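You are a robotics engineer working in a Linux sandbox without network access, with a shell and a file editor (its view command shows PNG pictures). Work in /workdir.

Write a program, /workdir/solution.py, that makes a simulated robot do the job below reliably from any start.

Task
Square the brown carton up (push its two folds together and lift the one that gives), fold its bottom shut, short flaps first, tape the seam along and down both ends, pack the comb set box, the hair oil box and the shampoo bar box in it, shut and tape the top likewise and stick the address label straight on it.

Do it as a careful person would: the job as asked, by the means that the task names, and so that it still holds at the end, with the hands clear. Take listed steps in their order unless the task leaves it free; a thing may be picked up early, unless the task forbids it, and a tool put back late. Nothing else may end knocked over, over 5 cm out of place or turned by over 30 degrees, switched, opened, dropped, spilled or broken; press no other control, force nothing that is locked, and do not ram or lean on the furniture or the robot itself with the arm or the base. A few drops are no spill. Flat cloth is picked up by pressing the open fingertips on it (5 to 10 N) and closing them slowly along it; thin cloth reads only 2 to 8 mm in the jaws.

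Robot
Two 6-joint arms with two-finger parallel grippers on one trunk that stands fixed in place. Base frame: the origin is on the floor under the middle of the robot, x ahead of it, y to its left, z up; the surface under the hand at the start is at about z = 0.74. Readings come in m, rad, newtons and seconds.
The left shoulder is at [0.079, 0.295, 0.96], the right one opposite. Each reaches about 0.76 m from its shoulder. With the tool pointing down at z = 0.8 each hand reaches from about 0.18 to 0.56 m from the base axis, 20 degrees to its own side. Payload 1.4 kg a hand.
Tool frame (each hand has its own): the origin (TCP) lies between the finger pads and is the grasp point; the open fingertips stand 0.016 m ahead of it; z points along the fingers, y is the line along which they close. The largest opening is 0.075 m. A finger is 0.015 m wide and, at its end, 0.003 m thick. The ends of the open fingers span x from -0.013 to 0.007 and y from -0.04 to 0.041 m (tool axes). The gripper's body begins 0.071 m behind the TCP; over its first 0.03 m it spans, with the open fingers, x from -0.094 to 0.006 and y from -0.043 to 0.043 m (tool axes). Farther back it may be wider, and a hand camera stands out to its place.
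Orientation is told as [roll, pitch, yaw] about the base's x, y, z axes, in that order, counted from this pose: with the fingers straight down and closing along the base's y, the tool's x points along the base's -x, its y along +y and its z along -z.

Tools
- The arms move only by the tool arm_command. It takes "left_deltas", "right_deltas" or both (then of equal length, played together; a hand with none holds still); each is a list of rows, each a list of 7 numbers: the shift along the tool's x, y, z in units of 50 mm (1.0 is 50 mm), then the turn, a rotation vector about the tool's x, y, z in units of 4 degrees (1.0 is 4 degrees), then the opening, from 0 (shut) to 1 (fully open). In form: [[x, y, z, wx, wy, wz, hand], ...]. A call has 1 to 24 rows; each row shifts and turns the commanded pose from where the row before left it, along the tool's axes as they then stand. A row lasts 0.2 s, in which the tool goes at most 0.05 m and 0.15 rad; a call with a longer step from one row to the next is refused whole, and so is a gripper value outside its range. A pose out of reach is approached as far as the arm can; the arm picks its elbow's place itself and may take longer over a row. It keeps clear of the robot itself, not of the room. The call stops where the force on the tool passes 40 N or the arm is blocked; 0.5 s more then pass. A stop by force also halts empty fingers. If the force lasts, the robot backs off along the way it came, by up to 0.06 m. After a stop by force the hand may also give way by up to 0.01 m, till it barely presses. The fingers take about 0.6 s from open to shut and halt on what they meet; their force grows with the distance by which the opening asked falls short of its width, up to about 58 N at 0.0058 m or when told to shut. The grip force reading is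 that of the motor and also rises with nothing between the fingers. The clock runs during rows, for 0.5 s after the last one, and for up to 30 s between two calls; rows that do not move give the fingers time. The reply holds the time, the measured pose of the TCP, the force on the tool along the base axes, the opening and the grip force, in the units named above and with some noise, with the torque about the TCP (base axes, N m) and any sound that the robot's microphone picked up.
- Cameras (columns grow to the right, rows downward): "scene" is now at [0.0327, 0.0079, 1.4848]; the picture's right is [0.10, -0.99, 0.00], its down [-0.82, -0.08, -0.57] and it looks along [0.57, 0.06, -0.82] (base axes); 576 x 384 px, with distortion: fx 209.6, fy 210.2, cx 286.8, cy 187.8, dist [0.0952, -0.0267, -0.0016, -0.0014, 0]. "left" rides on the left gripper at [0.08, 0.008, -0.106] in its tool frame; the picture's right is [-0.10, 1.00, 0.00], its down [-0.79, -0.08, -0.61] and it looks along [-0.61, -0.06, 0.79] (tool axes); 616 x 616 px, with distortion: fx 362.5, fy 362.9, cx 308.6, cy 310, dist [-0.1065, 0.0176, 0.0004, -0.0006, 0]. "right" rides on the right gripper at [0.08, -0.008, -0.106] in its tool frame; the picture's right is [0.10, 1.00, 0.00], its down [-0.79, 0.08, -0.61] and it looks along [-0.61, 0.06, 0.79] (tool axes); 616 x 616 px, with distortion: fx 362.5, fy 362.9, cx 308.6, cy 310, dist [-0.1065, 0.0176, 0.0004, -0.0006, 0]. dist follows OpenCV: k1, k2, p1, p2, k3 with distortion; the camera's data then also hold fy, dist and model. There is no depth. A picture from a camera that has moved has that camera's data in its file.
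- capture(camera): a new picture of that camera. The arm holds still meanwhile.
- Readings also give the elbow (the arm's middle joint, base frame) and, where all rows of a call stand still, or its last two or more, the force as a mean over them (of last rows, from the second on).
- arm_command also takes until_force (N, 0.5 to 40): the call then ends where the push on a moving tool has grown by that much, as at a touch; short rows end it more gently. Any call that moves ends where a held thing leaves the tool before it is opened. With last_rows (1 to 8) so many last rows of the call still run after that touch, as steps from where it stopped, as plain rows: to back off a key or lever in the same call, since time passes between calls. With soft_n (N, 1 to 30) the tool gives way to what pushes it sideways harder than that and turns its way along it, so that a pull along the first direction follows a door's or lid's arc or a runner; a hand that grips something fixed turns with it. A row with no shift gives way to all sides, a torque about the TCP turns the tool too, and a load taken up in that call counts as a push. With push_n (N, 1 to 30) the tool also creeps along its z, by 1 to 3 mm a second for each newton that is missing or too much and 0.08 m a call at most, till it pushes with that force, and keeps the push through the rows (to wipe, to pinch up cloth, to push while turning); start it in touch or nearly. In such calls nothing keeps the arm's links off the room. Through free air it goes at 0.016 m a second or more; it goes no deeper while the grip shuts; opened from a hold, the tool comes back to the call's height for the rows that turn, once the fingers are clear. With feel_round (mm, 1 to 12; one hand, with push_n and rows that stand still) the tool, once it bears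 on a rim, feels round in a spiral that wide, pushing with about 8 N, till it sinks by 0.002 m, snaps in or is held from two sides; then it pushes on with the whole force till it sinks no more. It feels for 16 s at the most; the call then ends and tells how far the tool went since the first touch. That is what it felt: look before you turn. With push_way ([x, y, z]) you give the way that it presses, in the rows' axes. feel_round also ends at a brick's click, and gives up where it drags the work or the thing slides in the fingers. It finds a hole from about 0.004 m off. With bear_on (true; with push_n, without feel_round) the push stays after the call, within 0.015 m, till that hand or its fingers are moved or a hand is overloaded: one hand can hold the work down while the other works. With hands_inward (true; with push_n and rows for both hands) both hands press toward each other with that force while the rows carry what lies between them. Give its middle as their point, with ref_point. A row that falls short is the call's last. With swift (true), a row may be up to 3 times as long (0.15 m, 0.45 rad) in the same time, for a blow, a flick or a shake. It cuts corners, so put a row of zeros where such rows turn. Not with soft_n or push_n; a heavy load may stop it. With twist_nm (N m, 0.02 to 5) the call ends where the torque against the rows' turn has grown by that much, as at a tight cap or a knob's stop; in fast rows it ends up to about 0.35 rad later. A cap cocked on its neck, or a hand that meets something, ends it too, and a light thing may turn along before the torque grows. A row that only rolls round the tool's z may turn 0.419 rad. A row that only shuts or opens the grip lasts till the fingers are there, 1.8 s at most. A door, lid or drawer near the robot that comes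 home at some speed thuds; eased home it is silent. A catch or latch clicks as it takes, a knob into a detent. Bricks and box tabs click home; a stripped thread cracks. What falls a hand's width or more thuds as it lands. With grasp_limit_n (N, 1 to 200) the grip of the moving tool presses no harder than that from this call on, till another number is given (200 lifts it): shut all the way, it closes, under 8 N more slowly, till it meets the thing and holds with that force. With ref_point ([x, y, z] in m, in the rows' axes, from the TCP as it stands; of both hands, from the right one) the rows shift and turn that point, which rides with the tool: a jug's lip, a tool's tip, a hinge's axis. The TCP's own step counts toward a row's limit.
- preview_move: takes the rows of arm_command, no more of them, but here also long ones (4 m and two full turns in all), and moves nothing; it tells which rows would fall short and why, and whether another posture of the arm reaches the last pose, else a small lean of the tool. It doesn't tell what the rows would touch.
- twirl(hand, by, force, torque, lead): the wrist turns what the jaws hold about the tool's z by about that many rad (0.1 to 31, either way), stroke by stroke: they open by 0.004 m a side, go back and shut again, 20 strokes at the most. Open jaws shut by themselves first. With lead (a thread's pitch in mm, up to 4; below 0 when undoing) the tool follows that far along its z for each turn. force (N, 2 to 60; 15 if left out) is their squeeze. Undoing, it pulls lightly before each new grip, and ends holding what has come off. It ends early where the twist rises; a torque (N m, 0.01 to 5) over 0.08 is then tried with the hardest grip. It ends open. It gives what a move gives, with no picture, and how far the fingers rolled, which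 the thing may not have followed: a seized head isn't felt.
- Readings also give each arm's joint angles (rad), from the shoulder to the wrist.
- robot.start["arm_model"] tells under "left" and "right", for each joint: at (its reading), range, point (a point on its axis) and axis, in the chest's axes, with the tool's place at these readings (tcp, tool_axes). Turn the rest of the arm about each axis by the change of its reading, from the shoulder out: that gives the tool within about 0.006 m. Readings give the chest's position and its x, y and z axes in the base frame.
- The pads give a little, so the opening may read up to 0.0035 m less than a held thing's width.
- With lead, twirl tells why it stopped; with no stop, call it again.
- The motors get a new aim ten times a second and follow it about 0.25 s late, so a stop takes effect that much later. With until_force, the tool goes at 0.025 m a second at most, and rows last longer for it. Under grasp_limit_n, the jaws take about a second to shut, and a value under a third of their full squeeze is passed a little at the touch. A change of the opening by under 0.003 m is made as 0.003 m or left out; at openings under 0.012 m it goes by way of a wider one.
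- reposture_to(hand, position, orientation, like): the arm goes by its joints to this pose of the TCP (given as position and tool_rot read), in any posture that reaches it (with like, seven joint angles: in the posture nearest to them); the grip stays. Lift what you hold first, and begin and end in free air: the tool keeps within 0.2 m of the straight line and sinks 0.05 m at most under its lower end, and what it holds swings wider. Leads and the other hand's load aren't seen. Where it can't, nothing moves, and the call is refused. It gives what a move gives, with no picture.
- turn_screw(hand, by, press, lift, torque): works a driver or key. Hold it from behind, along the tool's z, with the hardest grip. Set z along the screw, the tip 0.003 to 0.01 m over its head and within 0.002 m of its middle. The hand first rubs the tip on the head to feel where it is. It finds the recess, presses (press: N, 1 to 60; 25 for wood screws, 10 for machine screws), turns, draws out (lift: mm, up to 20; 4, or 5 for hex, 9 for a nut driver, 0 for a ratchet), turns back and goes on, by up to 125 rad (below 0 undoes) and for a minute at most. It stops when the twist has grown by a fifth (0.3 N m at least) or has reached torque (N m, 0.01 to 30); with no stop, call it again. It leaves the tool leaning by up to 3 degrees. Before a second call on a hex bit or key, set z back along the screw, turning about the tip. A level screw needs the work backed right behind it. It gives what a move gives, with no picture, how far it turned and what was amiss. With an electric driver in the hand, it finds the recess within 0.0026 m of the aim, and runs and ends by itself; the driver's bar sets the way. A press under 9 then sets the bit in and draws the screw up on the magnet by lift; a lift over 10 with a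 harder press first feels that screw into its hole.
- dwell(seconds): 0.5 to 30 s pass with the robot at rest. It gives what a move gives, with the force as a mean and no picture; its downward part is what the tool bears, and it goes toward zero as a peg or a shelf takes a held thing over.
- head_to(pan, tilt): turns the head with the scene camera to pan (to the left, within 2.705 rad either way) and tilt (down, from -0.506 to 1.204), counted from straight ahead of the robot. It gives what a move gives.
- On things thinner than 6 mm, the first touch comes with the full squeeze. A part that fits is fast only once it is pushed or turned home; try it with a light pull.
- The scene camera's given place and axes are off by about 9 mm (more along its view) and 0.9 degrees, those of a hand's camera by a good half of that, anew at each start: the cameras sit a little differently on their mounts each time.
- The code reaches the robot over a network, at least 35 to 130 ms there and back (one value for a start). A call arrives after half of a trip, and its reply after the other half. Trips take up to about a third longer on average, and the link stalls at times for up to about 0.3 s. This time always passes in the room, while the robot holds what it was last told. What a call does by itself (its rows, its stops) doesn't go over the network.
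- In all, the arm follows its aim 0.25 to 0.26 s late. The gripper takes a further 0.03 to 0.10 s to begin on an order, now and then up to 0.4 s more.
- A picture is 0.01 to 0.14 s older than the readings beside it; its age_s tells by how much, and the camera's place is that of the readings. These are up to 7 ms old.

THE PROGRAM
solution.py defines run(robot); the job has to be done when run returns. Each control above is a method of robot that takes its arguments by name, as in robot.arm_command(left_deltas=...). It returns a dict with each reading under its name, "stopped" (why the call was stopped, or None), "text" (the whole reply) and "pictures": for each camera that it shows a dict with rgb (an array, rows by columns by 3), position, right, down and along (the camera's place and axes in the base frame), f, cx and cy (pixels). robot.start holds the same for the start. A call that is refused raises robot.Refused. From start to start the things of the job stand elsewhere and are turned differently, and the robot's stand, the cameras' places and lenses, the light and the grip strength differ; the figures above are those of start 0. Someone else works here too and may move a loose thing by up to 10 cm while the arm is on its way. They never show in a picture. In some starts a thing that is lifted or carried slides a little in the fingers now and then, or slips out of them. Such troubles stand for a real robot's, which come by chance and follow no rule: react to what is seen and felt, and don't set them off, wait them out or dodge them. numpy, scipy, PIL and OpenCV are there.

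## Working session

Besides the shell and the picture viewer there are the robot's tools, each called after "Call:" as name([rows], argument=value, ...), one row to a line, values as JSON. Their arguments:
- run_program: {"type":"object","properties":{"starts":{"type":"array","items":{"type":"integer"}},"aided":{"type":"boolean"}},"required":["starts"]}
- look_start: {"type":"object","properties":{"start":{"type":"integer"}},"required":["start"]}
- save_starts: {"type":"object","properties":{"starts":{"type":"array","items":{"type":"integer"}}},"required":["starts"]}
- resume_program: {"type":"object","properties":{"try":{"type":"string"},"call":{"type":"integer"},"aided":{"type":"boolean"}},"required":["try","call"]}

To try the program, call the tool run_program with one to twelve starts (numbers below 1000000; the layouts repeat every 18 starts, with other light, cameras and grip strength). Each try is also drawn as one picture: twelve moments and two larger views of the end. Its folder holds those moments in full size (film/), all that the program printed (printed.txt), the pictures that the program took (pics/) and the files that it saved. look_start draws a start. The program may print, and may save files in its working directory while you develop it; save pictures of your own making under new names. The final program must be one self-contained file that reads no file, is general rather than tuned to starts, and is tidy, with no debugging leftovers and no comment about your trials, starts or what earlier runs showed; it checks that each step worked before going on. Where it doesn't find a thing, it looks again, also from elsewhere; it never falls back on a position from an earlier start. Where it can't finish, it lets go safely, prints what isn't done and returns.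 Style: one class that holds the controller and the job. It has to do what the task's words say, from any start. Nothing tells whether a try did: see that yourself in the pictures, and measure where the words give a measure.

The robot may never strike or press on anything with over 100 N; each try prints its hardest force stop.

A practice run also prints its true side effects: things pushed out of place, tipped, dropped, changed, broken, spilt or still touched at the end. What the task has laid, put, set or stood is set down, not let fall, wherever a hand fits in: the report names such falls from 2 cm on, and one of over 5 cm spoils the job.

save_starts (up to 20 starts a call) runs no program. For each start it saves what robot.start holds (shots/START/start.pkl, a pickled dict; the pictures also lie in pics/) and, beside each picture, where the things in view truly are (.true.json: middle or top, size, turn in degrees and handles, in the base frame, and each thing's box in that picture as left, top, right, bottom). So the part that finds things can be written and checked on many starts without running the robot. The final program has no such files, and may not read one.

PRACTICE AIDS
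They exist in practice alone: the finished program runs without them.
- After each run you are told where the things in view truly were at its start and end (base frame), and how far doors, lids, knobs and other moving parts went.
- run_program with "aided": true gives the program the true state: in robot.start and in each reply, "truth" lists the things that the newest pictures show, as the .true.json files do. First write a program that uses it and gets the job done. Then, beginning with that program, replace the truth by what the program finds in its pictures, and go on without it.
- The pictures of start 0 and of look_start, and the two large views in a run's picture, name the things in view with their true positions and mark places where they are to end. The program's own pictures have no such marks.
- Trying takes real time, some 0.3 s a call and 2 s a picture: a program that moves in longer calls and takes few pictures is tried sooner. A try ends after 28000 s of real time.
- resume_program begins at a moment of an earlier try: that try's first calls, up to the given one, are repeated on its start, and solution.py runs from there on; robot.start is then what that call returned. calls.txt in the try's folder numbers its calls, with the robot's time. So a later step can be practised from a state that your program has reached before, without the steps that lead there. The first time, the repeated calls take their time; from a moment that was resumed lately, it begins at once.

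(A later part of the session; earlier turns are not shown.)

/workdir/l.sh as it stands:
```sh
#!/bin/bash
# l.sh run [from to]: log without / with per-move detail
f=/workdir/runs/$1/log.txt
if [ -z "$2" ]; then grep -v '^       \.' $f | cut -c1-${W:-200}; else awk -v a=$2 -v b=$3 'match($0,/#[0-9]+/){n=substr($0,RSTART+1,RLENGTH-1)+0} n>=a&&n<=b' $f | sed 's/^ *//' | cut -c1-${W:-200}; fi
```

Call:
run_program(starts=[0,3,10,13,14,16], aided=true)

```text
start 0: the program ran to its end; ended at 649 s after 453 calls; force stops 0; side effects: none; picture: runs/070_start0/film.png
truly, at the start (base frame, m): brown carton middle [0.486, -0.035, 0.742], turned -89.0 degrees; comb set box middle [0.358, 0.193, 0.753], turned -91.0 degrees; brown carton inside top [0.441, -0.036, 0.828], turned -89.0 degrees; hair oil box middle [0.429, 0.188, 0.76], turned -95.0 degrees; shampoo bar box middle [0.516, 0.18, 0.756], turned -90.0 degrees; address label middle [0.606, 0.202, 0.815], turned -81.0 degrees; brown carton left bottom flap middle [0.395, -0.002, 0.749], turned to 0.0 degrees (shut 90.0, open 0.0); brown carton front bottom flap middle [0.392, -0.037, 0.742], turned to 0.0 degrees (shut 90.0, open 0.0); brown carton back bottom flap middle [0.396, -0.207, 0.752], turned to 0.0 degrees (shut 90.0, open 0.0); brown carton left wall middle [0.485, 0.0, 0.749], turned to 2.0 degrees (shut 90.0, open 0.0); brown carton back wall middle [0.489, -0.205, 0.752], turned to 178.0 degrees (shut 90.0, open 0.0); label feeder middle [0.632, 0.206, 0.777], turned -81.0 degrees; brown carton left top flap middle [0.575, 0.002, 0.749], turned to 0.0 degrees (shut 90.0, open 0.0); brown carton front top flap middle [0.58, -0.033, 0.742], turned to 0.0 degrees (shut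 90.0, open 0.0); brown carton back top flap middle [0.583, -0.203, 0.752], turned to 0.0 degrees (shut 90.0, open 0.0)
truly, at the end (base frame, m): brown carton middle [0.346, -0.158, 0.876], turned -48.0 degrees; comb set box middle [0.358, 0.193, 0.753], turned -91.0 degrees; brown carton inside top [0.41, -0.099, 0.921], turned -48.0 degrees; hair oil box middle [0.429, 0.188, 0.76], turned -95.0 degrees; shampoo bar box middle [0.516, 0.18, 0.756], turned -90.0 degrees; address label middle [0.606, 0.203, 0.815], turned -81.0 degrees; brown carton front bottom flap middle [0.372, -0.134, 0.953], turned to 53.7 degrees (shut 90.0, open 0.0); brown carton left bottom flap middle [0.358, -0.044, 0.917], turned to 98.9 degrees (shut 90.0, open 0.0); brown carton right bottom flap middle [0.467, -0.159, 0.916], turned to 99.4 degrees (shut 90.0, open 0.0); brown carton front top flap middle [0.346, -0.158, 0.783], turned to -0.8 degrees (shut 90.0, open 0.0); brown carton back bottom flap middle [0.458, -0.065, 0.959], turned to 42.0 degrees (shut 90.0, open 0.0); brown carton left wall middle [0.331, -0.012, 0.876], turned to 87.7 degrees (shut 90.0, open 0.0); brown carton right wall middle [0.495, -0.192, 0.876], turned to 87.7 degrees (shut 90.0, open 0.0); brown carton left top flap middle [0.331, -0.012, 0.787], turned to -0.0 degrees (shut 90.0, open 0.0); brown carton back wall middle [0.479, -0.046, 0.876], turned to 92.3 degrees (shut 90.0, open 0.0); brown carton right top flap middle [0.495, -0.192, 0.787], turned to 0.2 degrees (shut 90.0, open 0.0)
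truly, parts that move: brown carton left bottom flap turns from 90 (shut) to 0 (open) degrees: 0 at the start, -0.1 to 163 on the way, 98.9 at the end; brown carton front bottom flap turns from 90 (shut) to 0 (open) degrees: 0 at the start, -0.5 to 90.8 on the way, 53.7 at the end; brown carton back bottom flap turns from 90 (shut) to 0 (open) degrees: 0 at the start, -10.2 to 74.3 on the way, 42 at the end; brown carton left wall turns from 90 (shut) to 0 (open) degrees: 2 at the start, 2 to 135 on the way, 87.7 at the end; brown carton back wall turns from 90 (shut) to 0 (open) degrees: 178 at the start, 45 to 178 on the way, 92.3 at the end; brown carton left top flap turns from 90 (shut) to 0 (open) degrees: 0 at the start, 0 to 0 on the way, -0 at the end; brown carton front top flap turns from 90 (shut) to 0 (open) degrees: 0 at the start, -8.9 to 2 on the way, -0.8 at the end; brown carton back top flap turns from 90 (shut) to 0 (open) degrees: 0 at the start, 0 to 2.2 on the way, 1.2 at the end

start 3: the program ran to its end; ended at 576 s after 414 calls; force stops 0; side effects: none; picture: runs/070_start3/film.png
truly, at the start (base frame, m): comb set box middle [0.345, 0.205, 0.753], turned -90.0 degrees; brown carton inside top [0.457, -0.032, 0.828], turned -104.0 degrees; hair oil box middle [0.412, 0.267, 0.76], turned -85.0 degrees; shampoo bar box middle [0.505, 0.205, 0.756], turned -90.0 degrees; address label middle [0.599, 0.205, 0.815], turned -90.0 degrees; brown carton back bottom flap middle [0.368, -0.185, 0.752], turned to 0.0 degrees (shut 90.0, open 0.0); brown carton front bottom flap middle [0.41, -0.02, 0.742], turned to 0.0 degrees (shut 90.0, open 0.0); brown carton left bottom flap middle [0.422, 0.013, 0.749], turned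 to 0.0 degrees (shut 90.0, open 0.0); brown carton back wall middle [0.459, -0.207, 0.752], turned to 178.0 degrees (shut 90.0, open 0.0); brown carton left wall middle [0.509, -0.008, 0.749], turned to 2.0 degrees (shut 90.0, open 0.0); label feeder middle [0.625, 0.205, 0.777], turned -90.0 degrees; brown carton back top flap middle [0.55, -0.23, 0.752], turned to 0.0 degrees (shut 90.0, open 0.0); brown carton front top flap middle [0.592, -0.065, 0.742], turned to 0.0 degrees (shut 90.0, open 0.0); brown carton left top flap middle [0.596, -0.03, 0.749], turned to 0.0 degrees (shut 90.0, open 0.0)
truly, at the end (base frame, m): brown carton middle [0.36, -0.145, 0.876], turned -41.0 degrees; comb set box middle [0.345, 0.205, 0.753], turned -90.0 degrees; brown carton inside top [0.417, -0.079, 0.921], turned -41.0 degrees; hair oil box middle [0.412, 0.267, 0.76], turned -85.0 degrees; shampoo bar box middle [0.505, 0.205, 0.756], turned -90.0 degrees; address label middle [0.599, 0.205, 0.815], turned -90.0 degrees; brown carton front bottom flap middle [0.383, -0.118, 0.953], turned to 53.7 degrees (shut 90.0, open 0.0); brown carton left bottom flap middle [0.358, -0.03, 0.917], turned to 98.9 degrees (shut 90.0, open 0.0); brown carton left wall middle [0.327, -0.001, 0.876], turned to 87.7 degrees (shut 90.0, open 0.0); brown carton front top flap middle [0.36, -0.145, 0.783], turned to -0.3 degrees (shut 90.0, open 0.0); brown carton right bottom flap middle [0.48, -0.132, 0.916], turned to 100.1 degrees (shut 90.0, open 0.0); brown carton back bottom flap middle [0.459, -0.039, 0.959], turned to 42.0 degrees (shut 90.0, open 0.0); brown carton right wall middle [0.511, -0.161, 0.876], turned to 87.7 degrees (shut 90.0, open 0.0); brown carton left top flap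 middle [0.327, -0.001, 0.787], turned to 0.0 degrees (shut 90.0, open 0.0); brown carton back wall middle [0.478, -0.017, 0.876], turned to 92.3 degrees (shut 90.0, open 0.0); brown carton right top flap middle [0.511, -0.161, 0.787], turned to -0.0 degrees (shut 90.0, open 0.0)
truly, parts that move: brown carton back bottom flap turns from 90 (shut) to 0 (open) degrees: 0 at the start, -11.2 to 74.4 on the way, 42 at the end; brown carton front bottom flap turns from 90 (shut) to 0 (open) degrees: 0 at the start, -0.8 to 90.8 on the way, 53.7 at the end; brown carton left bottom flap turns from 90 (shut) to 0 (open) degrees: 0 at the start, -0.6 to 162.9 on the way, 98.9 at the end; brown carton back wall turns from 90 (shut) to 0 (open) degrees: 178 at the start, 45.1 to 178 on the way, 92.3 at the end; brown carton left wall turns from 90 (shut) to 0 (open) degrees: 2 at the start, 2 to 134.9 on the way, 87.7 at the end; brown carton back top flap turns from 90 (shut) to 0 (open) degrees: 0 at the start, 0 to 2.4 on the way, 1.3 at the end; brown carton front top flap turns from 90 (shut) to 0 (open) degrees: 0 at the start, -3.9 to 2.2 on the way, -0.3 at the end; brown carton left top flap turns from 90 (shut) to 0 (open) degrees: 0 at the start, 0 to 0 on the way, 0 at the end

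start 10: the program ran to its end; ended at 680 s after 425 calls; force stops 0; side effects: none; picture: runs/070_start10/film.png
truly, at the start (base frame, m): brown carton middle [0.337, -0.001, 0.742], turned -95.0 degrees; comb set box middle [0.232, 0.249, 0.753], turned 87.0 degrees; brown carton inside top [0.293, 0.003, 0.828], turned -95.0 degrees; hair oil box middle [0.345, 0.321, 0.76], turned 55.0 degrees; shampoo bar box middle [0.377, 0.18, 0.756], turned -90.0 degrees; address label middle [0.501, 0.229, 0.815], turned -91.0 degrees; brown carton front bottom flap middle [0.244, 0.007, 0.742], turned to 0.0 degrees (shut 90.0, open 0.0); brown carton left bottom flap middle [0.251, 0.042, 0.749], turned to 0.0 degrees (shut 90.0, open 0.0); brown carton left wall middle [0.34, 0.034, 0.749], turned to 2.0 degrees (shut 90.0, open 0.0); brown carton back bottom flap middle [0.229, -0.162, 0.752], turned to 0.0 degrees (shut 90.0, open 0.0); brown carton back wall middle [0.323, -0.17, 0.752], turned to 178.0 degrees (shut 90.0, open 0.0); brown carton front top flap middle [0.431, -0.009, 0.742], turned to 0.0 degrees (shut 90.0, open 0.0); brown carton left top flap middle [0.43, 0.026, 0.749], turned to 0.0 degrees (shut 90.0, open 0.0); brown carton back top flap middle [0.416, -0.178, 0.752], turned to 0.0 degrees (shut 90.0, open 0.0); label feeder middle [0.527, 0.229, 0.777], turned -91.0 degrees; red tape gun middle [0.386, -0.396, 0.769], turned 28.0 degrees
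truly, at the end (base frame, m): brown carton middle [0.509, -0.082, 0.792], turned -94.0 degrees; comb set box middle [0.232, 0.249, 0.753], turned 87.0 degrees; hair oil box middle [0.345, 0.321, 0.76], turned 55.0 degrees; shampoo bar box middle [0.379, 0.189, 0.756], turned -93.0 degrees; address label middle [0.501, 0.23, 0.815], turned -91.0 degrees; brown carton right top flap middle [0.415, -0.201, 0.882], turned to -0.0 degrees (shut 90.0, open 0.0); brown carton back top flap middle [0.336, -0.077, 0.886], turned to 1.2 degrees (shut 90.0, open 0.0); brown carton right wall middle [0.415, -0.201, 0.792], turned to 87.8 degrees (shut 90.0, open 0.0); brown carton left wall middle [0.43, 0.042, 0.792], turned to 87.8 degrees (shut 90.0, open 0.0); label feeder middle [0.527, 0.229, 0.777], turned -91.0 degrees; brown carton back wall middle [0.335, -0.077, 0.792], turned to 92.2 degrees (shut 90.0, open 0.0); brown carton left top flap middle [0.43, 0.042, 0.882], turned to 0.0 degrees (shut 90.0, open 0.0); brown carton left bottom flap middle [0.429, -0.001, 0.752], turned to 98.0 degrees (shut 90.0, open 0.0); red tape gun middle [0.387, -0.397, 0.769], turned 26.0 degrees; brown carton front top flap middle [0.508, -0.082, 0.886], turned to 1.4 degrees (shut 90.0, open 0.0); brown carton right bottom flap middle [0.416, -0.158, 0.75], turned to 95.9 degrees (shut 90.0, open 0.0)
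truly, parts that move: brown carton front bottom flap turns from 90 (shut) to 0 (open) degrees: 0 at the start, -1.8 to 90.8 on the way, 90.4 at the end; brown carton left bottom flap turns from 90 (shut) to 0 (open) degrees: 0 at the start, 0 to 165.8 on the way, 98 at the end; brown carton left wall turns from 90 (shut) to 0 (open) degrees: 2 at the start, 2 to 132 on the way, 87.8 at the end; brown carton back bottom flap turns from 90 (shut) to 0 (open) degrees: 0 at the start, -11.5 to 90.5 on the way, 90.4 at the end; brown carton back wall turns from 90 (shut) to 0 (open) degrees: 178 at the start, 48 to 178 on the way, 92.2 at the end; brown carton front top flap turns from 90 (shut) to 0 (open) degrees: 0 at the start, -10.9 to 3.3 on the way, 1.4 at the end; brown carton left top flap turns from 90 (shut) to 0 (open) degrees: 0 at the start, 0 to 0 on the way, 0 at the end; brown carton back top flap turns from 90 (shut) to 0 (open) degrees: 0 at the start, -1.1 to 2.3 on the way, 1.2 at the end

start 13: the program ran to its end; ended at 244 s after 169 calls; force stops 1, the hardest at 40 N; side effects: none; picture: runs/070_start13/film.png
truly, at the start (base frame, m): brown carton middle [0.305, -0.059, 0.742], turned -91.0 degrees; comb set box middle [0.201, 0.193, 0.753], turned -96.0 degrees; brown carton inside top [0.26, -0.058, 0.828], turned -91.0 degrees; hair oil box middle [0.281, 0.167, 0.76], turned -84.0 degrees; shampoo bar box middle [0.355, 0.201, 0.756], turned -85.0 degrees; address label middle [0.46, 0.175, 0.815], turned -67.0 degrees; brown carton left wall middle [0.306, -0.024, 0.749], turned to 2.0 degrees (shut 90.0, open 0.0); brown carton left bottom flap middle [0.216, -0.022, 0.749], turned to 0.0 degrees (shut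 90.0, open 0.0); brown carton front bottom flap middle [0.211, -0.057, 0.742], turned to 0.0 degrees (shut 90.0, open 0.0); brown carton left top flap middle [0.395, -0.026, 0.749], turned to 0.0 degrees (shut 90.0, open 0.0); brown carton front top flap middle [0.399, -0.061, 0.742], turned to 0.0 degrees (shut 90.0, open 0.0); brown carton back wall middle [0.301, -0.229, 0.752], turned to 178.0 degrees (shut 90.0, open 0.0); brown carton back bottom flap middle [0.207, -0.227, 0.752], turned to 0.0 degrees (shut 90.0, open 0.0); brown carton back top flap middle [0.395, -0.231, 0.752], turned to 0.0 degrees (shut 90.0, open 0.0); label feeder middle [0.484, 0.185, 0.777], turned -67.0 degrees; red tape gun middle [0.331, -0.431, 0.769], turned -1.0 degrees
truly, at the end (base frame, m): brown carton middle [0.46, -0.003, 0.742], turned -91.0 degrees; comb set box middle [0.201, 0.193, 0.753], turned -96.0 degrees; brown carton inside top [0.416, -0.002, 0.828], turned -91.0 degrees; hair oil box middle [0.281, 0.167, 0.76], turned -84.0 degrees; shampoo bar box middle [0.355, 0.201, 0.756], turned -85.0 degrees; address label middle [0.461, 0.185, 0.815], turned -69.0 degrees; brown carton back bottom flap middle [0.366, -0.132, 0.854], turned to 1.4 degrees (shut 90.0, open 0.0); brown carton right bottom flap middle [0.369, -0.188, 0.797], turned to 0.4 degrees (shut 90.0, open 0.0); brown carton back wall middle [0.459, -0.132, 0.855], turned to 139.9 degrees (shut 90.0, open 0.0); brown carton left bottom flap middle [0.371, 0.054, 0.8], turned to 0.7 degrees (shut 90.0, open 0.0); brown carton right wall middle [0.459, -0.189, 0.797], turned to 40.1 degrees (shut 90.0, open 0.0); red tape gun middle [0.334, -0.439, 0.769], turned -4.0 degrees; label feeder middle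 [0.486, 0.194, 0.777], turned -69.0 degrees; brown carton left wall middle [0.461, 0.054, 0.8], turned to 40.1 degrees (shut 90.0, open 0.0); brown carton back top flap middle [0.553, -0.133, 0.855], turned to 0.1 degrees (shut 90.0, open 0.0); brown carton right top flap middle [0.549, -0.19, 0.797], turned to -0.0 degrees (shut 90.0, open 0.0)
truly, parts that move: brown carton left wall turns from 90 (shut) to 0 (open) degrees: 2 at the start, 2 to 99.7 on the way, 40.1 at the end; brown carton left bottom flap turns from 90 (shut) to 0 (open) degrees: 0 at the start, 0 to 0.7 on the way, 0.7 at the end; brown carton front bottom flap turns from 90 (shut) to 0 (open) degrees: 0 at the start, 0 to 2.5 on the way, 0.6 at the end; brown carton left top flap turns from 90 (shut) to 0 (open) degrees: 0 at the start, 0 to 0 on the way, 0 at the end; brown carton front top flap turns from 90 (shut) to 0 (open) degrees: 0 at the start, 0 to 0 on the way, 0 at the end; brown carton back wall turns from 90 (shut) to 0 (open) degrees: 178 at the start, 80.3 to 178 on the way, 139.9 at the end; brown carton back bottom flap turns from 90 (shut) to 0 (open) degrees: 0 at the start, 0 to 1.6 on the way, 1.4 at the end; brown carton back top flap turns from 90 (shut) to 0 (open) degrees: 0 at the start, 0 to 0.1 on the way, 0.1 at the end

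start 14: the program ran to its end; ended at 576 s after 408 calls; force stops 0; side effects: none; picture: runs/070_start14/film.png
truly, at the start (base frame, m): comb set box middle [0.34, 0.193, 0.753], turned -78.0 degrees; brown carton inside top [0.446, -0.05, 0.828], turned -111.0 degrees; hair oil box middle [0.445, 0.19, 0.76], turned -89.0 degrees; shampoo bar box middle [0.515, 0.263, 0.756], turned -86.0 degrees; address label middle [0.614, 0.204, 0.815], turned -83.0 degrees; brown carton back bottom flap middle [0.34, -0.191, 0.752], turned to 0.0 degrees (shut 90.0, open 0.0); brown carton front bottom flap middle [0.4, -0.033, 0.742], turned to 0.0 degrees (shut 90.0, open 0.0); brown carton left bottom flap middle [0.417, -0.001, 0.749], turned to 0.0 degrees (shut 90.0, open 0.0); brown carton back wall middle [0.427, -0.225, 0.752], turned to 178.0 degrees (shut 90.0, open 0.0); brown carton left wall middle [0.501, -0.033, 0.749], turned to 2.0 degrees (shut 90.0, open 0.0); brown carton back top flap middle [0.515, -0.258, 0.752], turned to 0.0 degrees (shut 90.0, open 0.0); brown carton front top flap middle [0.576, -0.1, 0.742], turned to 0.0 degrees (shut 90.0, open 0.0); brown carton left top flap middle [0.585, -0.065, 0.749], turned to 0.0 degrees (shut 90.0, open 0.0); label feeder middle [0.639, 0.207, 0.777], turned -83.0 degrees
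truly, at the end (base frame, m): brown carton middle [0.356, -0.143, 0.876], turned -41.0 degrees; comb set box middle [0.34, 0.193, 0.753], turned -78.0 degrees; brown carton inside top [0.413, -0.078, 0.921], turned -41.0 degrees; hair oil box middle [0.445, 0.191, 0.76], turned -89.0 degrees; shampoo bar box middle [0.515, 0.263, 0.756], turned -86.0 degrees; address label middle [0.614, 0.204, 0.815], turned -83.0 degrees; brown carton front bottom flap middle [0.378, -0.117, 0.953], turned to 53.7 degrees (shut 90.0, open 0.0); brown carton left bottom flap middle [0.354, -0.029, 0.916], turned to 99.0 degrees (shut 90.0, open 0.0); brown carton left wall middle [0.323, 0.0, 0.876], turned to 87.7 degrees (shut 90.0, open 0.0); brown carton right bottom flap middle [0.476, -0.131, 0.916], turned to 99.6 degrees (shut 90.0, open 0.0); brown carton front top flap middle [0.355, -0.144, 0.783], turned to -0.5 degrees (shut 90.0, open 0.0); brown carton back bottom flap middle [0.456, -0.039, 0.959], turned to 41.9 degrees (shut 90.0, open 0.0); brown carton right wall middle [0.507, -0.16, 0.876], turned to 87.7 degrees (shut 90.0, open 0.0); brown carton left top flap middle [0.323, 0.0, 0.787], turned to -0.0 degrees (shut 90.0, open 0.0); brown carton back wall middle [0.475, -0.017, 0.876], turned to 92.3 degrees (shut 90.0, open 0.0); brown carton right top flap middle [0.507, -0.161, 0.787], turned to 0.0 degrees (shut 90.0, open 0.0)
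truly, parts that move: brown carton back bottom flap turns from 90 (shut) to 0 (open) degrees: 0 at the start, -12.1 to 74.1 on the way, 41.9 at the end; brown carton front bottom flap turns from 90 (shut) to 0 (open) degrees: 0 at the start, -0.3 to 90.8 on the way, 53.7 at the end; brown carton left bottom flap turns from 90 (shut) to 0 (open) degrees: 0 at the start, -1.1 to 163.1 on the way, 99 at the end; brown carton back wall turns from 90 (shut) to 0 (open) degrees: 178 at the start, 45 to 178 on the way, 92.3 at the end; brown carton left wall turns from 90 (shut) to 0 (open) degrees: 2 at the start, 2 to 135 on the way, 87.7 at the end; brown carton back top flap turns from 90 (shut) to 0 (open) degrees: 0 at the start, 0 to 2.6 on the way, 1.4 at the end; brown carton front top flap turns from 90 (shut) to 0 (open) degrees: 0 at the start, -7.1 to 2.6 on the way, -0.5 at the end; brown carton left top flap turns from 90 (shut) to 0 (open) degrees: 0 at the start, 0 to 0 on the way, -0 at the end

start 16: the program ran to its end; ended at 1268 s after 912 calls; force stops 0; side effects: none; picture: runs/070_start16/film.png
truly, at the start (base frame, m): brown carton middle [0.432, -0.041, 0.742], turned -82.0 degrees; comb set box middle [0.303, 0.173, 0.753], turned -93.0 degrees; brown carton inside top [0.388, -0.047, 0.828], turned -82.0 degrees; hair oil box middle [0.414, 0.127, 0.76], turned -5.0 degrees; shampoo bar box middle [0.444, 0.215, 0.756], turned 123.0 degrees; address label middle [0.563, 0.178, 0.815], turned -93.0 degrees; brown carton front bottom flap middle [0.339, -0.054, 0.742], turned to 0.0 degrees (shut 90.0, open 0.0); brown carton left bottom flap middle [0.339, -0.018, 0.749], turned to 0.0 degrees (shut 90.0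, open 0.0); brown carton back bottom flap middle [0.362, -0.222, 0.752], turned to 0.0 degrees (shut 90.0, open 0.0); brown carton left wall middle [0.428, -0.006, 0.749], turned to 2.0 degrees (shut 90.0, open 0.0); brown carton back wall middle [0.455, -0.21, 0.752], turned to 178.0 degrees (shut 90.0, open 0.0); brown carton left top flap middle [0.517, 0.005, 0.749], turned to 0.0 degrees (shut 90.0, open 0.0); brown carton front top flap middle [0.525, -0.029, 0.742], turned to 0.0 degrees (shut 90.0, open 0.0); brown carton back top flap middle [0.548, -0.197, 0.752], turned to 0.0 degrees (shut 90.0, open 0.0); label feeder middle [0.589, 0.177, 0.777], turned -93.0 degrees; red tape gun middle [0.447, -0.447, 0.769], turned -11.0 degrees
truly, at the end (base frame, m): brown carton middle [0.494, -0.019, 0.792], turned -47.0 degrees; comb set box middle [0.5, -0.07, 0.76], turned -50.0 degrees; hair oil box middle [0.409, -0.148, 0.767], turned -46.0 degrees; shampoo bar box middle [0.457, -0.11, 0.763], turned 133.0 degrees; address label middle [0.563, 0.178, 0.815], turned -93.0 degrees; brown carton back top flap middle [0.396, -0.119, 0.869], turned to 53.2 degrees (shut 90.0, open 0.0); brown carton back wall middle [0.371, -0.142, 0.792], turned to 92.3 degrees (shut 90.0, open 0.0); brown carton right top flap middle [0.485, -0.14, 0.84], turned to 88.9 degrees (shut 90.0, open 0.0); brown carton left top flap middle [0.379, -0.022, 0.833], turned to 98.5 degrees (shut 90.0, open 0.0); brown carton left wall middle [0.349, 0.008, 0.792], turned to 87.7 degrees (shut 90.0, open 0.0); brown carton front top flap middle [0.471, -0.04, 0.873], turned to 45.6 degrees (shut 90.0, open 0.0); red tape gun middle [0.464, -0.419, 0.769], turned 65.0 degrees; brown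 carton right wall middle [0.515, -0.17, 0.792], turned to 87.7 degrees (shut 90.0, open 0.0)
truly, parts that move: brown carton front bottom flap turns from 90 (shut) to 0 (open) degrees: 0 at the start, 0 to 90.8 on the way, 90.3 at the end; brown carton left bottom flap turns from 90 (shut) to 0 (open) degrees: 0 at the start, -0.5 to 162.5 on the way, 89.7 at the end; brown carton back bottom flap turns from 90 (shut) to 0 (open) degrees: 0 at the start, -10.2 to 90.5 on the way, 90 at the end; brown carton left wall turns from 90 (shut) to 0 (open) degrees: 2 at the start, 2 to 134.5 on the way, 87.7 at the end; brown carton back wall turns from 90 (shut) to 0 (open) degrees: 178 at the start, 45.5 to 178 on the way, 92.3 at the end; brown carton left top flap turns from 90 (shut) to 0 (open) degrees: 0 at the start, -1.5 to 162.6 on the way, 98.5 at the end; brown carton front top flap turns from 90 (shut) to 0 (open) degrees: 0 at the start, -0.5 to 80.3 on the way, 45.6 at the end; brown carton back top flap turns from 90 (shut) to 0 (open) degrees: 0 at the start, 0 to 90.3 on the way, 53.2 at the end
```

```bash
cd /workdir; for n in 0 3 14 10 13; do echo "--- $n"; ./l.sh 070_start$n | grep -v "glance\|^{" | sed 's/TRUE.*off/off/' | awk -v n=$n 'BEGIN{m=(n==10)?4:(n==13)?0:3} $0~"MARK "m" "{p=1} p' | cut -c1-190; done
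```

```text
--- 0
=== MARK 3 at call 300 t=481 cpu=89
 DO #300 slide_standing 0.00 x=0.412 y=-0.105 yaw=42.6 left=0 right=45 
  SEE #321 p99 carton q [0.78] [ 0.411 -0.105] 42.5 [87. 83. 95. 43. 81.] off [ 2. -4.] 0.5 tilt 90
  SEE #327 p102 gun q [0.86] [ 0.476 -0.409] 1.1  off [-7. -5.] -0.9 tilt 0
 DO #327 turn_gun 0.00 x=0.47 y=-0.42 yaw=66 lean=5 
  SEE #359 p108 gun q [0.86] [ 0.463 -0.419] 64.3  off [-8. -6.] -1.7 tilt 0
 DO #359 take_gun(180, -15) 0.00 
Trouble in trying to tape the seam: the gun has been moved.
  SEE #373 p114 carton q [0.79] [ 0.411 -0.105] 42.0 [87. 89. 95. 43. 82.] off [ 1. -4.] 0.0 tilt 90
  SEE #379 p117 gun q [0.83] [ 0.463 -0.419] 64.3  off [-8. -6.] -1.7 tilt 0
 DO #379 take_gun(180, -15) 0.00 
Trouble in trying to tape the seam: the gun has been moved.
  SEE #393 p123 carton q [0.8] [ 0.41  -0.105] 42.1 [87. 91. 95. 42. 81.] off [ 1. -4.] 0.1 tilt 90
  SEE #399 p126 gun q [0.85] [ 0.463 -0.42 ] 64.4  off [-8. -7.] -1.6 tilt 0
 DO #399 take_gun(180, -15) 0.00 
Trouble in trying to tape the seam: the gun has been moved.
  SEE #413 p132 carton q [0.79] [ 0.41  -0.105] 42.1 [87. 90. 94. 42. 80.] off [ 0. -4.] 0.1 tilt 90
  SEE #419 p135 gun q [0.83] [ 0.463 -0.42 ] 64.2  off [-8. -7.] -1.8 tilt 0
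 DO #419 take_gun(180, -15) 0.00 
Trouble in trying to tape the seam: the gun has been moved.
  SEE #433 p141 carton q [0.78] [ 0.411 -0.104] 42.4 [87. 94. 93. 43. 81.] off [ 2. -3.] 0.4 tilt 90
  SEE #439 p144 gun q [0.83] [ 0.463 -0.419] 64.4  off [-8. -6.] -1.6 tilt 0
 DO #439 take_gun(180, -15) 0.00 
Trouble in trying to tape the seam: the gun has been moved.
  SEE #453 p150 carton q [0.77] [ 0.411 -0.104] 42.2 [87. 89. 93. 43. 81.] off [ 2. -3.] 0.2 tilt 90
FAILED could not tape the seam
--- 3
=== MARK 3 at call 264 t=405 cpu=51
 DO #264 slide_standing 0.00 x=0.419 y=-0.082 yaw=48.8 left=0 right=60 
  SEE #285 p87 carton q [0.76] [ 0.418 -0.083] 49.1 [87. 54. 96. 42. 94.] off [ 2. -2.] 0.1 tilt 90
  SEE #291 p90 gun q [0.9] [ 0.489 -0.448] 9.0  off [-6. -3.] -1.0 tilt 0
 DO #291 turn_gun 0.00 x=0.47 y=-0.42 yaw=66 lean=5 
  SEE #320 p96 gun q [0.83] [ 0.466 -0.418] 64.6  off [-6. -4.] -1.4 tilt 0
 DO #320 take_gun(180, -15) 0.00 
Trouble in trying to tape the seam: the gun has been moved.
  SEE #334 p102 carton q [0.81] [ 0.418 -0.083] 48.9 [87. 53. 94. 42. 94.] off [ 2. -2.] -0.1 tilt 90
  SEE #340 p105 gun q [0.84] [ 0.466 -0.419] 64.5  off [-6. -5.] -1.5 tilt 0
 DO #340 take_gun(180, -15) 0.00 
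Trouble in trying to tape the seam: the gun has been moved.
  SEE #354 p111 carton q [0.79] [ 0.418 -0.082] 49.1 [87. 54. 97. 43. 95.] off [ 3. -2.] 0.1 tilt 90
  SEE #360 p114 gun q [0.83] [ 0.466 -0.418] 64.6  off [-6. -4.] -1.4 tilt 0
 DO #360 take_gun(180, -15) 0.00 
Trouble in trying to tape the seam: the gun has been moved.
  SEE #374 p120 carton q [0.82] [ 0.418 -0.083] 49.0 [88. 53. 98. 42. 95.] off [ 2. -2.] -0.0 tilt 90
  SEE #380 p123 gun q [0.82] [ 0.466 -0.418] 64.5  off [-6. -4.] -1.5 tilt 0
 DO #380 take_gun(180, -15) 0.00 
Trouble in trying to tape the seam: the gun has been moved.
  SEE #394 p129 carton q [0.82] [ 0.418 -0.083] 49.0 [87. 54. 99. 42. 98.] off [ 2. -2.] -0.0 tilt 90
  SEE #400 p132 gun q [0.81] [ 0.466 -0.419] 64.5  off [-6. -5.] -1.5 tilt 0
 DO #400 take_gun(180, -15) 0.00 
Trouble in trying to tape the seam: the gun has been moved.
  SEE #414 p138 carton q [0.79] [ 0.418 -0.083] 48.9 [87. 53. 97. 42. 99.] off [ 2. -2.] -0.1 tilt 90
FAILED could not tape the seam
--- 14
=== MARK 3 at call 264 t=411 cpu=62
 DO #264 slide_standing 0.00 x=0.414 y=-0.0807 yaw=49.4 left=0 right=60 
  SEE #284 p87 carton q [0.82] [ 0.413 -0.08 ] 49.0 [87. 54. 93. 42. 96.] off [ 1. -1.] 0.0 tilt 90
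  SEE #290 p90 gun q [0.93] [ 0.45  -0.461] 9.0  off [-5.  0.] -1.0 tilt 0
 DO #290 turn_gun 0.00 x=0.47 y=-0.42 yaw=66 lean=5 
  SEE #314 p96 gun q [0.85] [ 0.467 -0.419] 64.8  off [-6. -3.] -1.2 tilt 0
 DO #314 take_gun(180, -15) 0.00 
Trouble in trying to tape the seam: the gun has been moved.
  SEE #328 p102 carton q [0.82] [ 0.413 -0.079] 49.1 [87. 55. 94. 43. 97.] off [ 2. -0.] 0.1 tilt 90
  SEE #334 p105 gun q [0.86] [ 0.467 -0.42 ] 64.7  off [-6. -4.] -1.3 tilt 0
 DO #334 take_gun(180, -15) 0.00 
Trouble in trying to tape the seam: the gun has been moved.
  SEE #348 p111 carton q [0.83] [ 0.413 -0.079] 49.0 [88. 55. 92. 42. 98.] off [ 1. -0.] 0.0 tilt 90
  SEE #354 p114 gun q [0.85] [ 0.467 -0.419] 64.6  off [-6. -3.] -1.4 tilt 0
 DO #354 take_gun(180, -15) 0.00 
Trouble in trying to tape the seam: the gun has been moved.
  SEE #368 p120 carton q [0.82] [ 0.413 -0.079] 49.0 [88. 55. 95. 42. 98.] off [ 1. -1.] -0.0 tilt 90
  SEE #374 p123 gun q [0.85] [ 0.467 -0.42 ] 64.6  off [-6. -4.] -1.4 tilt 0
 DO #374 take_gun(180, -15) 0.00 
Trouble in trying to tape the seam: the gun has been moved.
  SEE #388 p129 carton q [0.81] [ 0.414 -0.079] 49.0 [88. 55. 96. 43. 98.] off [ 2. -0.] 0.0 tilt 90
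  SEE #394 p132 gun q [0.86] [ 0.467 -0.419] 64.8  off [-6. -3.] -1.2 tilt 0
 DO #394 take_gun(180, -15) 0.00 
Trouble in trying to tape the seam: the gun has been moved.
  SEE #408 p138 carton q [0.82] [ 0.413 -0.08 ] 49.0 [88. 54. 98. 42. 98.] off [ 1. -1.] -0.0 tilt 90
FAILED could not tape the seam
--- 10
=== MARK 4 at call 385 t=618 cpu=107
 DO #385 turn_over 0.00 x=0.395 y=-0.0846 yaw=2.52 
  SEE #409 p111 carton q [0.81] [ 0.419 -0.079] -3.7 [92. 42.  2.  3. -1.] off [-5. -3.] 0.3 tilt 90
=== MARK 5 at call 409 t=662 cpu=109
  SEE #415 p114 comb set box q [0.93] [0.231 0.252] -3.2  off [-1.  3.] -0.2 tilt 0
 DO #415 both_steps 2.04 along=0.00518 lean=18.8 left-body=2.0@take_box+12
   #425 STOP take_box+12 None ["left hand out of reach, approached as far as the arm can: row 2 (row 2: the arm would meet the robot's body; short by 0.009 m and 0.0 rad)"] {'left': 0.013, '
FAILED the arms were stopped (out of reach)
--- 13
=== MARK 0 at call 61 t=54 cpu=35
 DO #61 slide_flat 3.20 x=0.446 y=-0.0467 yaw=-10.5 along=0.0242 tilt=10 lean=11.8 right-gun=2.3@slide_flat+18 left-feeder=0.6@slide_flat+19 carton-leaflet=0.2@slide_flat+10
  SEE #81 p39 carton q [0.95] [ 0.442 -0.046] -10.1 [1. 0. 0. 0. 0.] off [-4. -1.] -0.1 tilt 0
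 DO #81 lift_fold 1.22 along=-0.0485 tilt=17.4 lean=33.1 pitch=61 swing=30.9 left-body=0.9@press+1
  SEE #109 p45 carton q [0.79] [ 0.448 -0.044] -9.9 [38.  0.  0.  0.  0.] off [-3. -0.] 0.1 tilt 0
 DO #109 overfold(133,) 2.94 along=-0.0103 tilt=54.4 lean=21.7 pitch=57.7 swing=23.4 carton-feeder=1.5@overfold+19 carton-label=1.0@overfold+19 carton-leaflet=0.4@overfold+19
   #118 STOP overfold+17 stopped in row 17 (left hand): the force on the tool passed its limit at 40 N (the readings are from after the stop); the commanded pose is now the me [] {'left': 0.
Trouble in trying to square the carton up: the arms were stopped (stopped in row 17 (left hand): the force on the tool passed its limit at 40 N (the readings are from after the stop); the co
  SEE #128 p51 carton q [0.78] [ 0.458 -0.003] -0.3 [39.  0.  0.  0.  0.] off [-2. -0.] 0.7 tilt 0
 DO #128 overfold(133,) 92.45 along=-0.0077 tilt=55.4 lean=19.4 pitch=55.5 swing=14 carton-feeder=90.5@overfold+19 carton-label=1.0@overfold+19 carton-leaflet=0.9@overfold+19
Trouble in trying to square the carton up: there is no room for it.
   #132 STOP back_off+10 None ['right hand out of reach, approached as far as the arm can: row 2 (row 2: joint 4 at its end (1 is at the shoulder); short by 0.016 m and 0.035 rad)'] {'left':
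  SEE #139 p54 carton q [0.77] [ 0.457 -0.003] -0.5 [39.  0.  0.  0.  0.] off [-3. -0.] 0.5 tilt 0
 DO #139 overfold(133,) 92.29 along=-0.00938 tilt=56 lean=18.8 pitch=56.5 swing=15.2 carton-feeder=90.5@overfold+19 carton-label=1.0@overfold+19 carton-leaflet=0.7@overfold+19
Trouble in trying to square the carton up: there is no room for it.
  SEE #149 p57 carton q [0.77] [ 0.457 -0.003] -0.5 [39.  0.  0.  0.  0.] off [-3. -0.] 0.5 tilt 0
 DO #149 overfold(133,) 92.32 along=-0.00737 tilt=55 lean=18.8 pitch=56.2 swing=15.3 carton-feeder=90.5@overfold+19 carton-label=1.0@overfold+19 carton-leaflet=0.7@overfold+19
Trouble in trying to square the carton up: there is no room for it.
  SEE #159 p60 carton q [0.77] [ 0.457 -0.003] -0.4 [39.  0.  0.  0.  0.] off [-3. -0.] 0.6 tilt 0
 DO #159 overfold(133,) 92.36 along=-0.00898 tilt=55.9 lean=19.5 pitch=56 swing=15.2 carton-feeder=90.5@overfold+19 carton-label=1.0@overfold+19 carton-leaflet=0.8@overfold+19
Trouble in trying to square the carton up: there is no room for it.
  SEE #169 p63 carton q [0.79] [ 0.457 -0.003] -0.4 [39.  0.  0.  0.  0.] off [-3. -0.] 0.6 tilt 0
FAILED could not square the carton up
```

```bash
cd /workdir && cat src/50_tape.py
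```

```text
    # ------------------------------------------------------------------ taking and setting down

    def hold(self, hand, name):
        """Note that a hand holds a thing, as both now stand; with None, that it holds nothing."""
        self.held[hand], self.load[hand], self.working_point[hand] = name, (0.0, TIP), TIP
        self.carried[hand] = np.zeros((0, 4))
        if name:
            self.grasp[hand] = grasp = inverse(self.aim[hand]) @ self.place(name)
            if name == "gun":
                balls = GUN_BALLS
                self.load[hand], self.working_point[hand] = (GUN_WEIGHT, apply(grasp, GUN_CENTRE)), apply(grasp, ROLLER)
            else:
                points = edge_points(solids(self.parts(name))[1], 0.04)[1]
                balls = np.column_stack([points, np.full(len(points), 0.001)])
            self.carried[hand] = np.column_stack([apply(grasp, balls[:, :3]), balls[:, 3]])

    def bringing(self, hand, place):
        """The tool pose that has what the hand holds at a place."""
        return place @ inverse(self.grasp[hand])

    def take_gun(self, yaw, lean):
        """Grip the lying gun by its handle, with the camera towards its end (yaw 0) or its head (yaw 180)."""
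        def handle(up=0.0):
            return self.place("gun") @ pose((-0.06, -0.018, 0.022 + up), down(yaw, lean))

        self.touched = ("gun",)
        self.travel("right", handle(0.06), 0.055)
        self.glance("gun")
        self.move(right=handle(0.045))
        self.settle("right")
        self.move(right=handle(), speed=0.5)
        self.settle("right")
        self.move(right=0.03)
        self.grip("right", 0.0)
        self.check(0.012 < self.width("right") < 0.028, "the gun's handle is not in the fingers")
        self.hold("right", "gun")
        self.move(right=[handle(0.025), handle(0.06)], speed=0.4)

    def lay_gun(self, x, y, yaw):
        """Lay the gun down on its side."""
        place = on_table(x, y, yaw)
        goal = self.bringing("right", place)
        self.touched = ("gun",)
        self.travel("right", shifted(goal, 0.06 * Z))
        self.move(right=shifted(goal, 0.025 * Z), speed=0.7)
        self.settle("right", tolerance=0.003)
        self.move(right=shifted(goal, 0.002 * Z), speed=0.3)
        self.hold("right", None)
        self.stand("gun", place)
        self.move(right=goal, speed=0.3)
        self.grip("right", 0.05)
        self.move(right=shifted(goal, 0.08 * Z))

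    def turn_gun(self, x, y, yaw, lean):
        """Lay the gun down where the hand can grip it the other way round."""
        self.take_gun(0, lean)
        self.lay_gun(x, y, yaw)
        if self.rehearsing:
            self.take_gun(180, -15)

    # ------------------------------------------------------------------ taping

    def tape_seam(self, midway, slope):
        """Roll the tape up the right end, along the seam and down the left end, and cut it; the left hand holds."""
        rim, roll, hold = self.rim(), 6.5, 12.0

        def gun(y, z, slope, along=0.0, up=0.0):
            rotation = np.column_stack([-Z, -Y, -X]) @ rot(Z, 98 - slope)
            return self.bringing("right", rim @ pose((0, y, z) - rotation @ ROLLER, rotation)), rim[:3, :3] @ (0, along, up)

        def on_seam(z, force=0.0, against=0.0):
            return touch(rim, (0, 0.075, 0.003 + z), down(-90, 27), (0, against, -force))

        def beside(z, force=0.0, against=0.0):
            return touch(rim, (0.062, 0.01, 0.002 + z), rot((-0.64, 0.77, 0), 47) @ down(-60), (0, against, -force))

        self.touched = ("carton",)
        self.travel("left", on_seam(0.085)[0], FULL_OPENING)
        self.glance("carton")
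        self.move(left=on_seam(0.06))
        self.settle("left")
        self.move(left=[on_seam(0.04, 3), on_seam(0.02, 7), (*on_seam(0, hold), 0.06)], speed=0.5)
        self.travel("right", gun(-0.17, 0.03, 90)[0])
        self.move(right=gun(-0.15, -0.05, 90))
        self.settle("right")
        self.sounds = ""
        self.move(right=gun(-0.135, -0.05, 90), speed=0.2)
        self.move(on_seam(0, hold, -0.65 * roll), gun(-0.135, -0.05, 90, roll), 0.5)
        self.move(right=gun(-0.135, -0.004, 90, roll), speed=0.2)
        self.move(on_seam(0, hold), gun(-0.135, -0.004, 90, 0.5), 0.5)
        self.move(right=[gun(-0.134, 0.014, 88), gun(-0.116, 0.018, 86)], speed=0.4)
        self.move(right=[gun(-0.116, 0.013, 86, 0, -roll), gun(midway, 0.013, slope, 1, -roll)], speed=0.3)
        self.bend(near=90, far=90, left=92, right=92)
        self.move(left=[on_seam(0), shifted(on_seam(0.03)[0], 0.01 * rim[:3, 1]), (*beside(0.025), 0.0), beside(0.01)])
        self.move(left=beside(0), speed=0.3)
        self.move(left=beside(0, hold))
        self.move(right=[gun(0.03, 0.013, 58, 1, -roll), gun(0.112, 0.013, 44, 1, -roll)], speed=0.3)
        self.move(right=[gun(0.116, 0.013, 43), gun(0.137, 0.012, 42), gun(0.14, -0.018, 41), gun(0.135, -0.018, 41)], speed=0.4)
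        self.move(beside(0, hold, 0.55 * roll), gun(0.135, -0.018, 41, -roll, -1), 0.5)
        self.move(right=gun(0.135, -0.055, 41, -roll, -1), speed=0.2)
        self.sounds = ""
        for slope in (56, 62, 68):
            self.move(right=gun(0.123 + max(0.012, -0.0275 * np.cos(np.radians(slope + 63))), -0.055, slope, -4), speed=0.3)
            if "snap" in self.sounds:
                break
        self.move(beside(0, hold), gun(0.141, -0.05, slope), 0.5)
        self.move(right=[gun(0.16, -0.05, slope), gun(0.16, 0.05, slope)])
        self.move(left=[beside(0), beside(0.025)])
```

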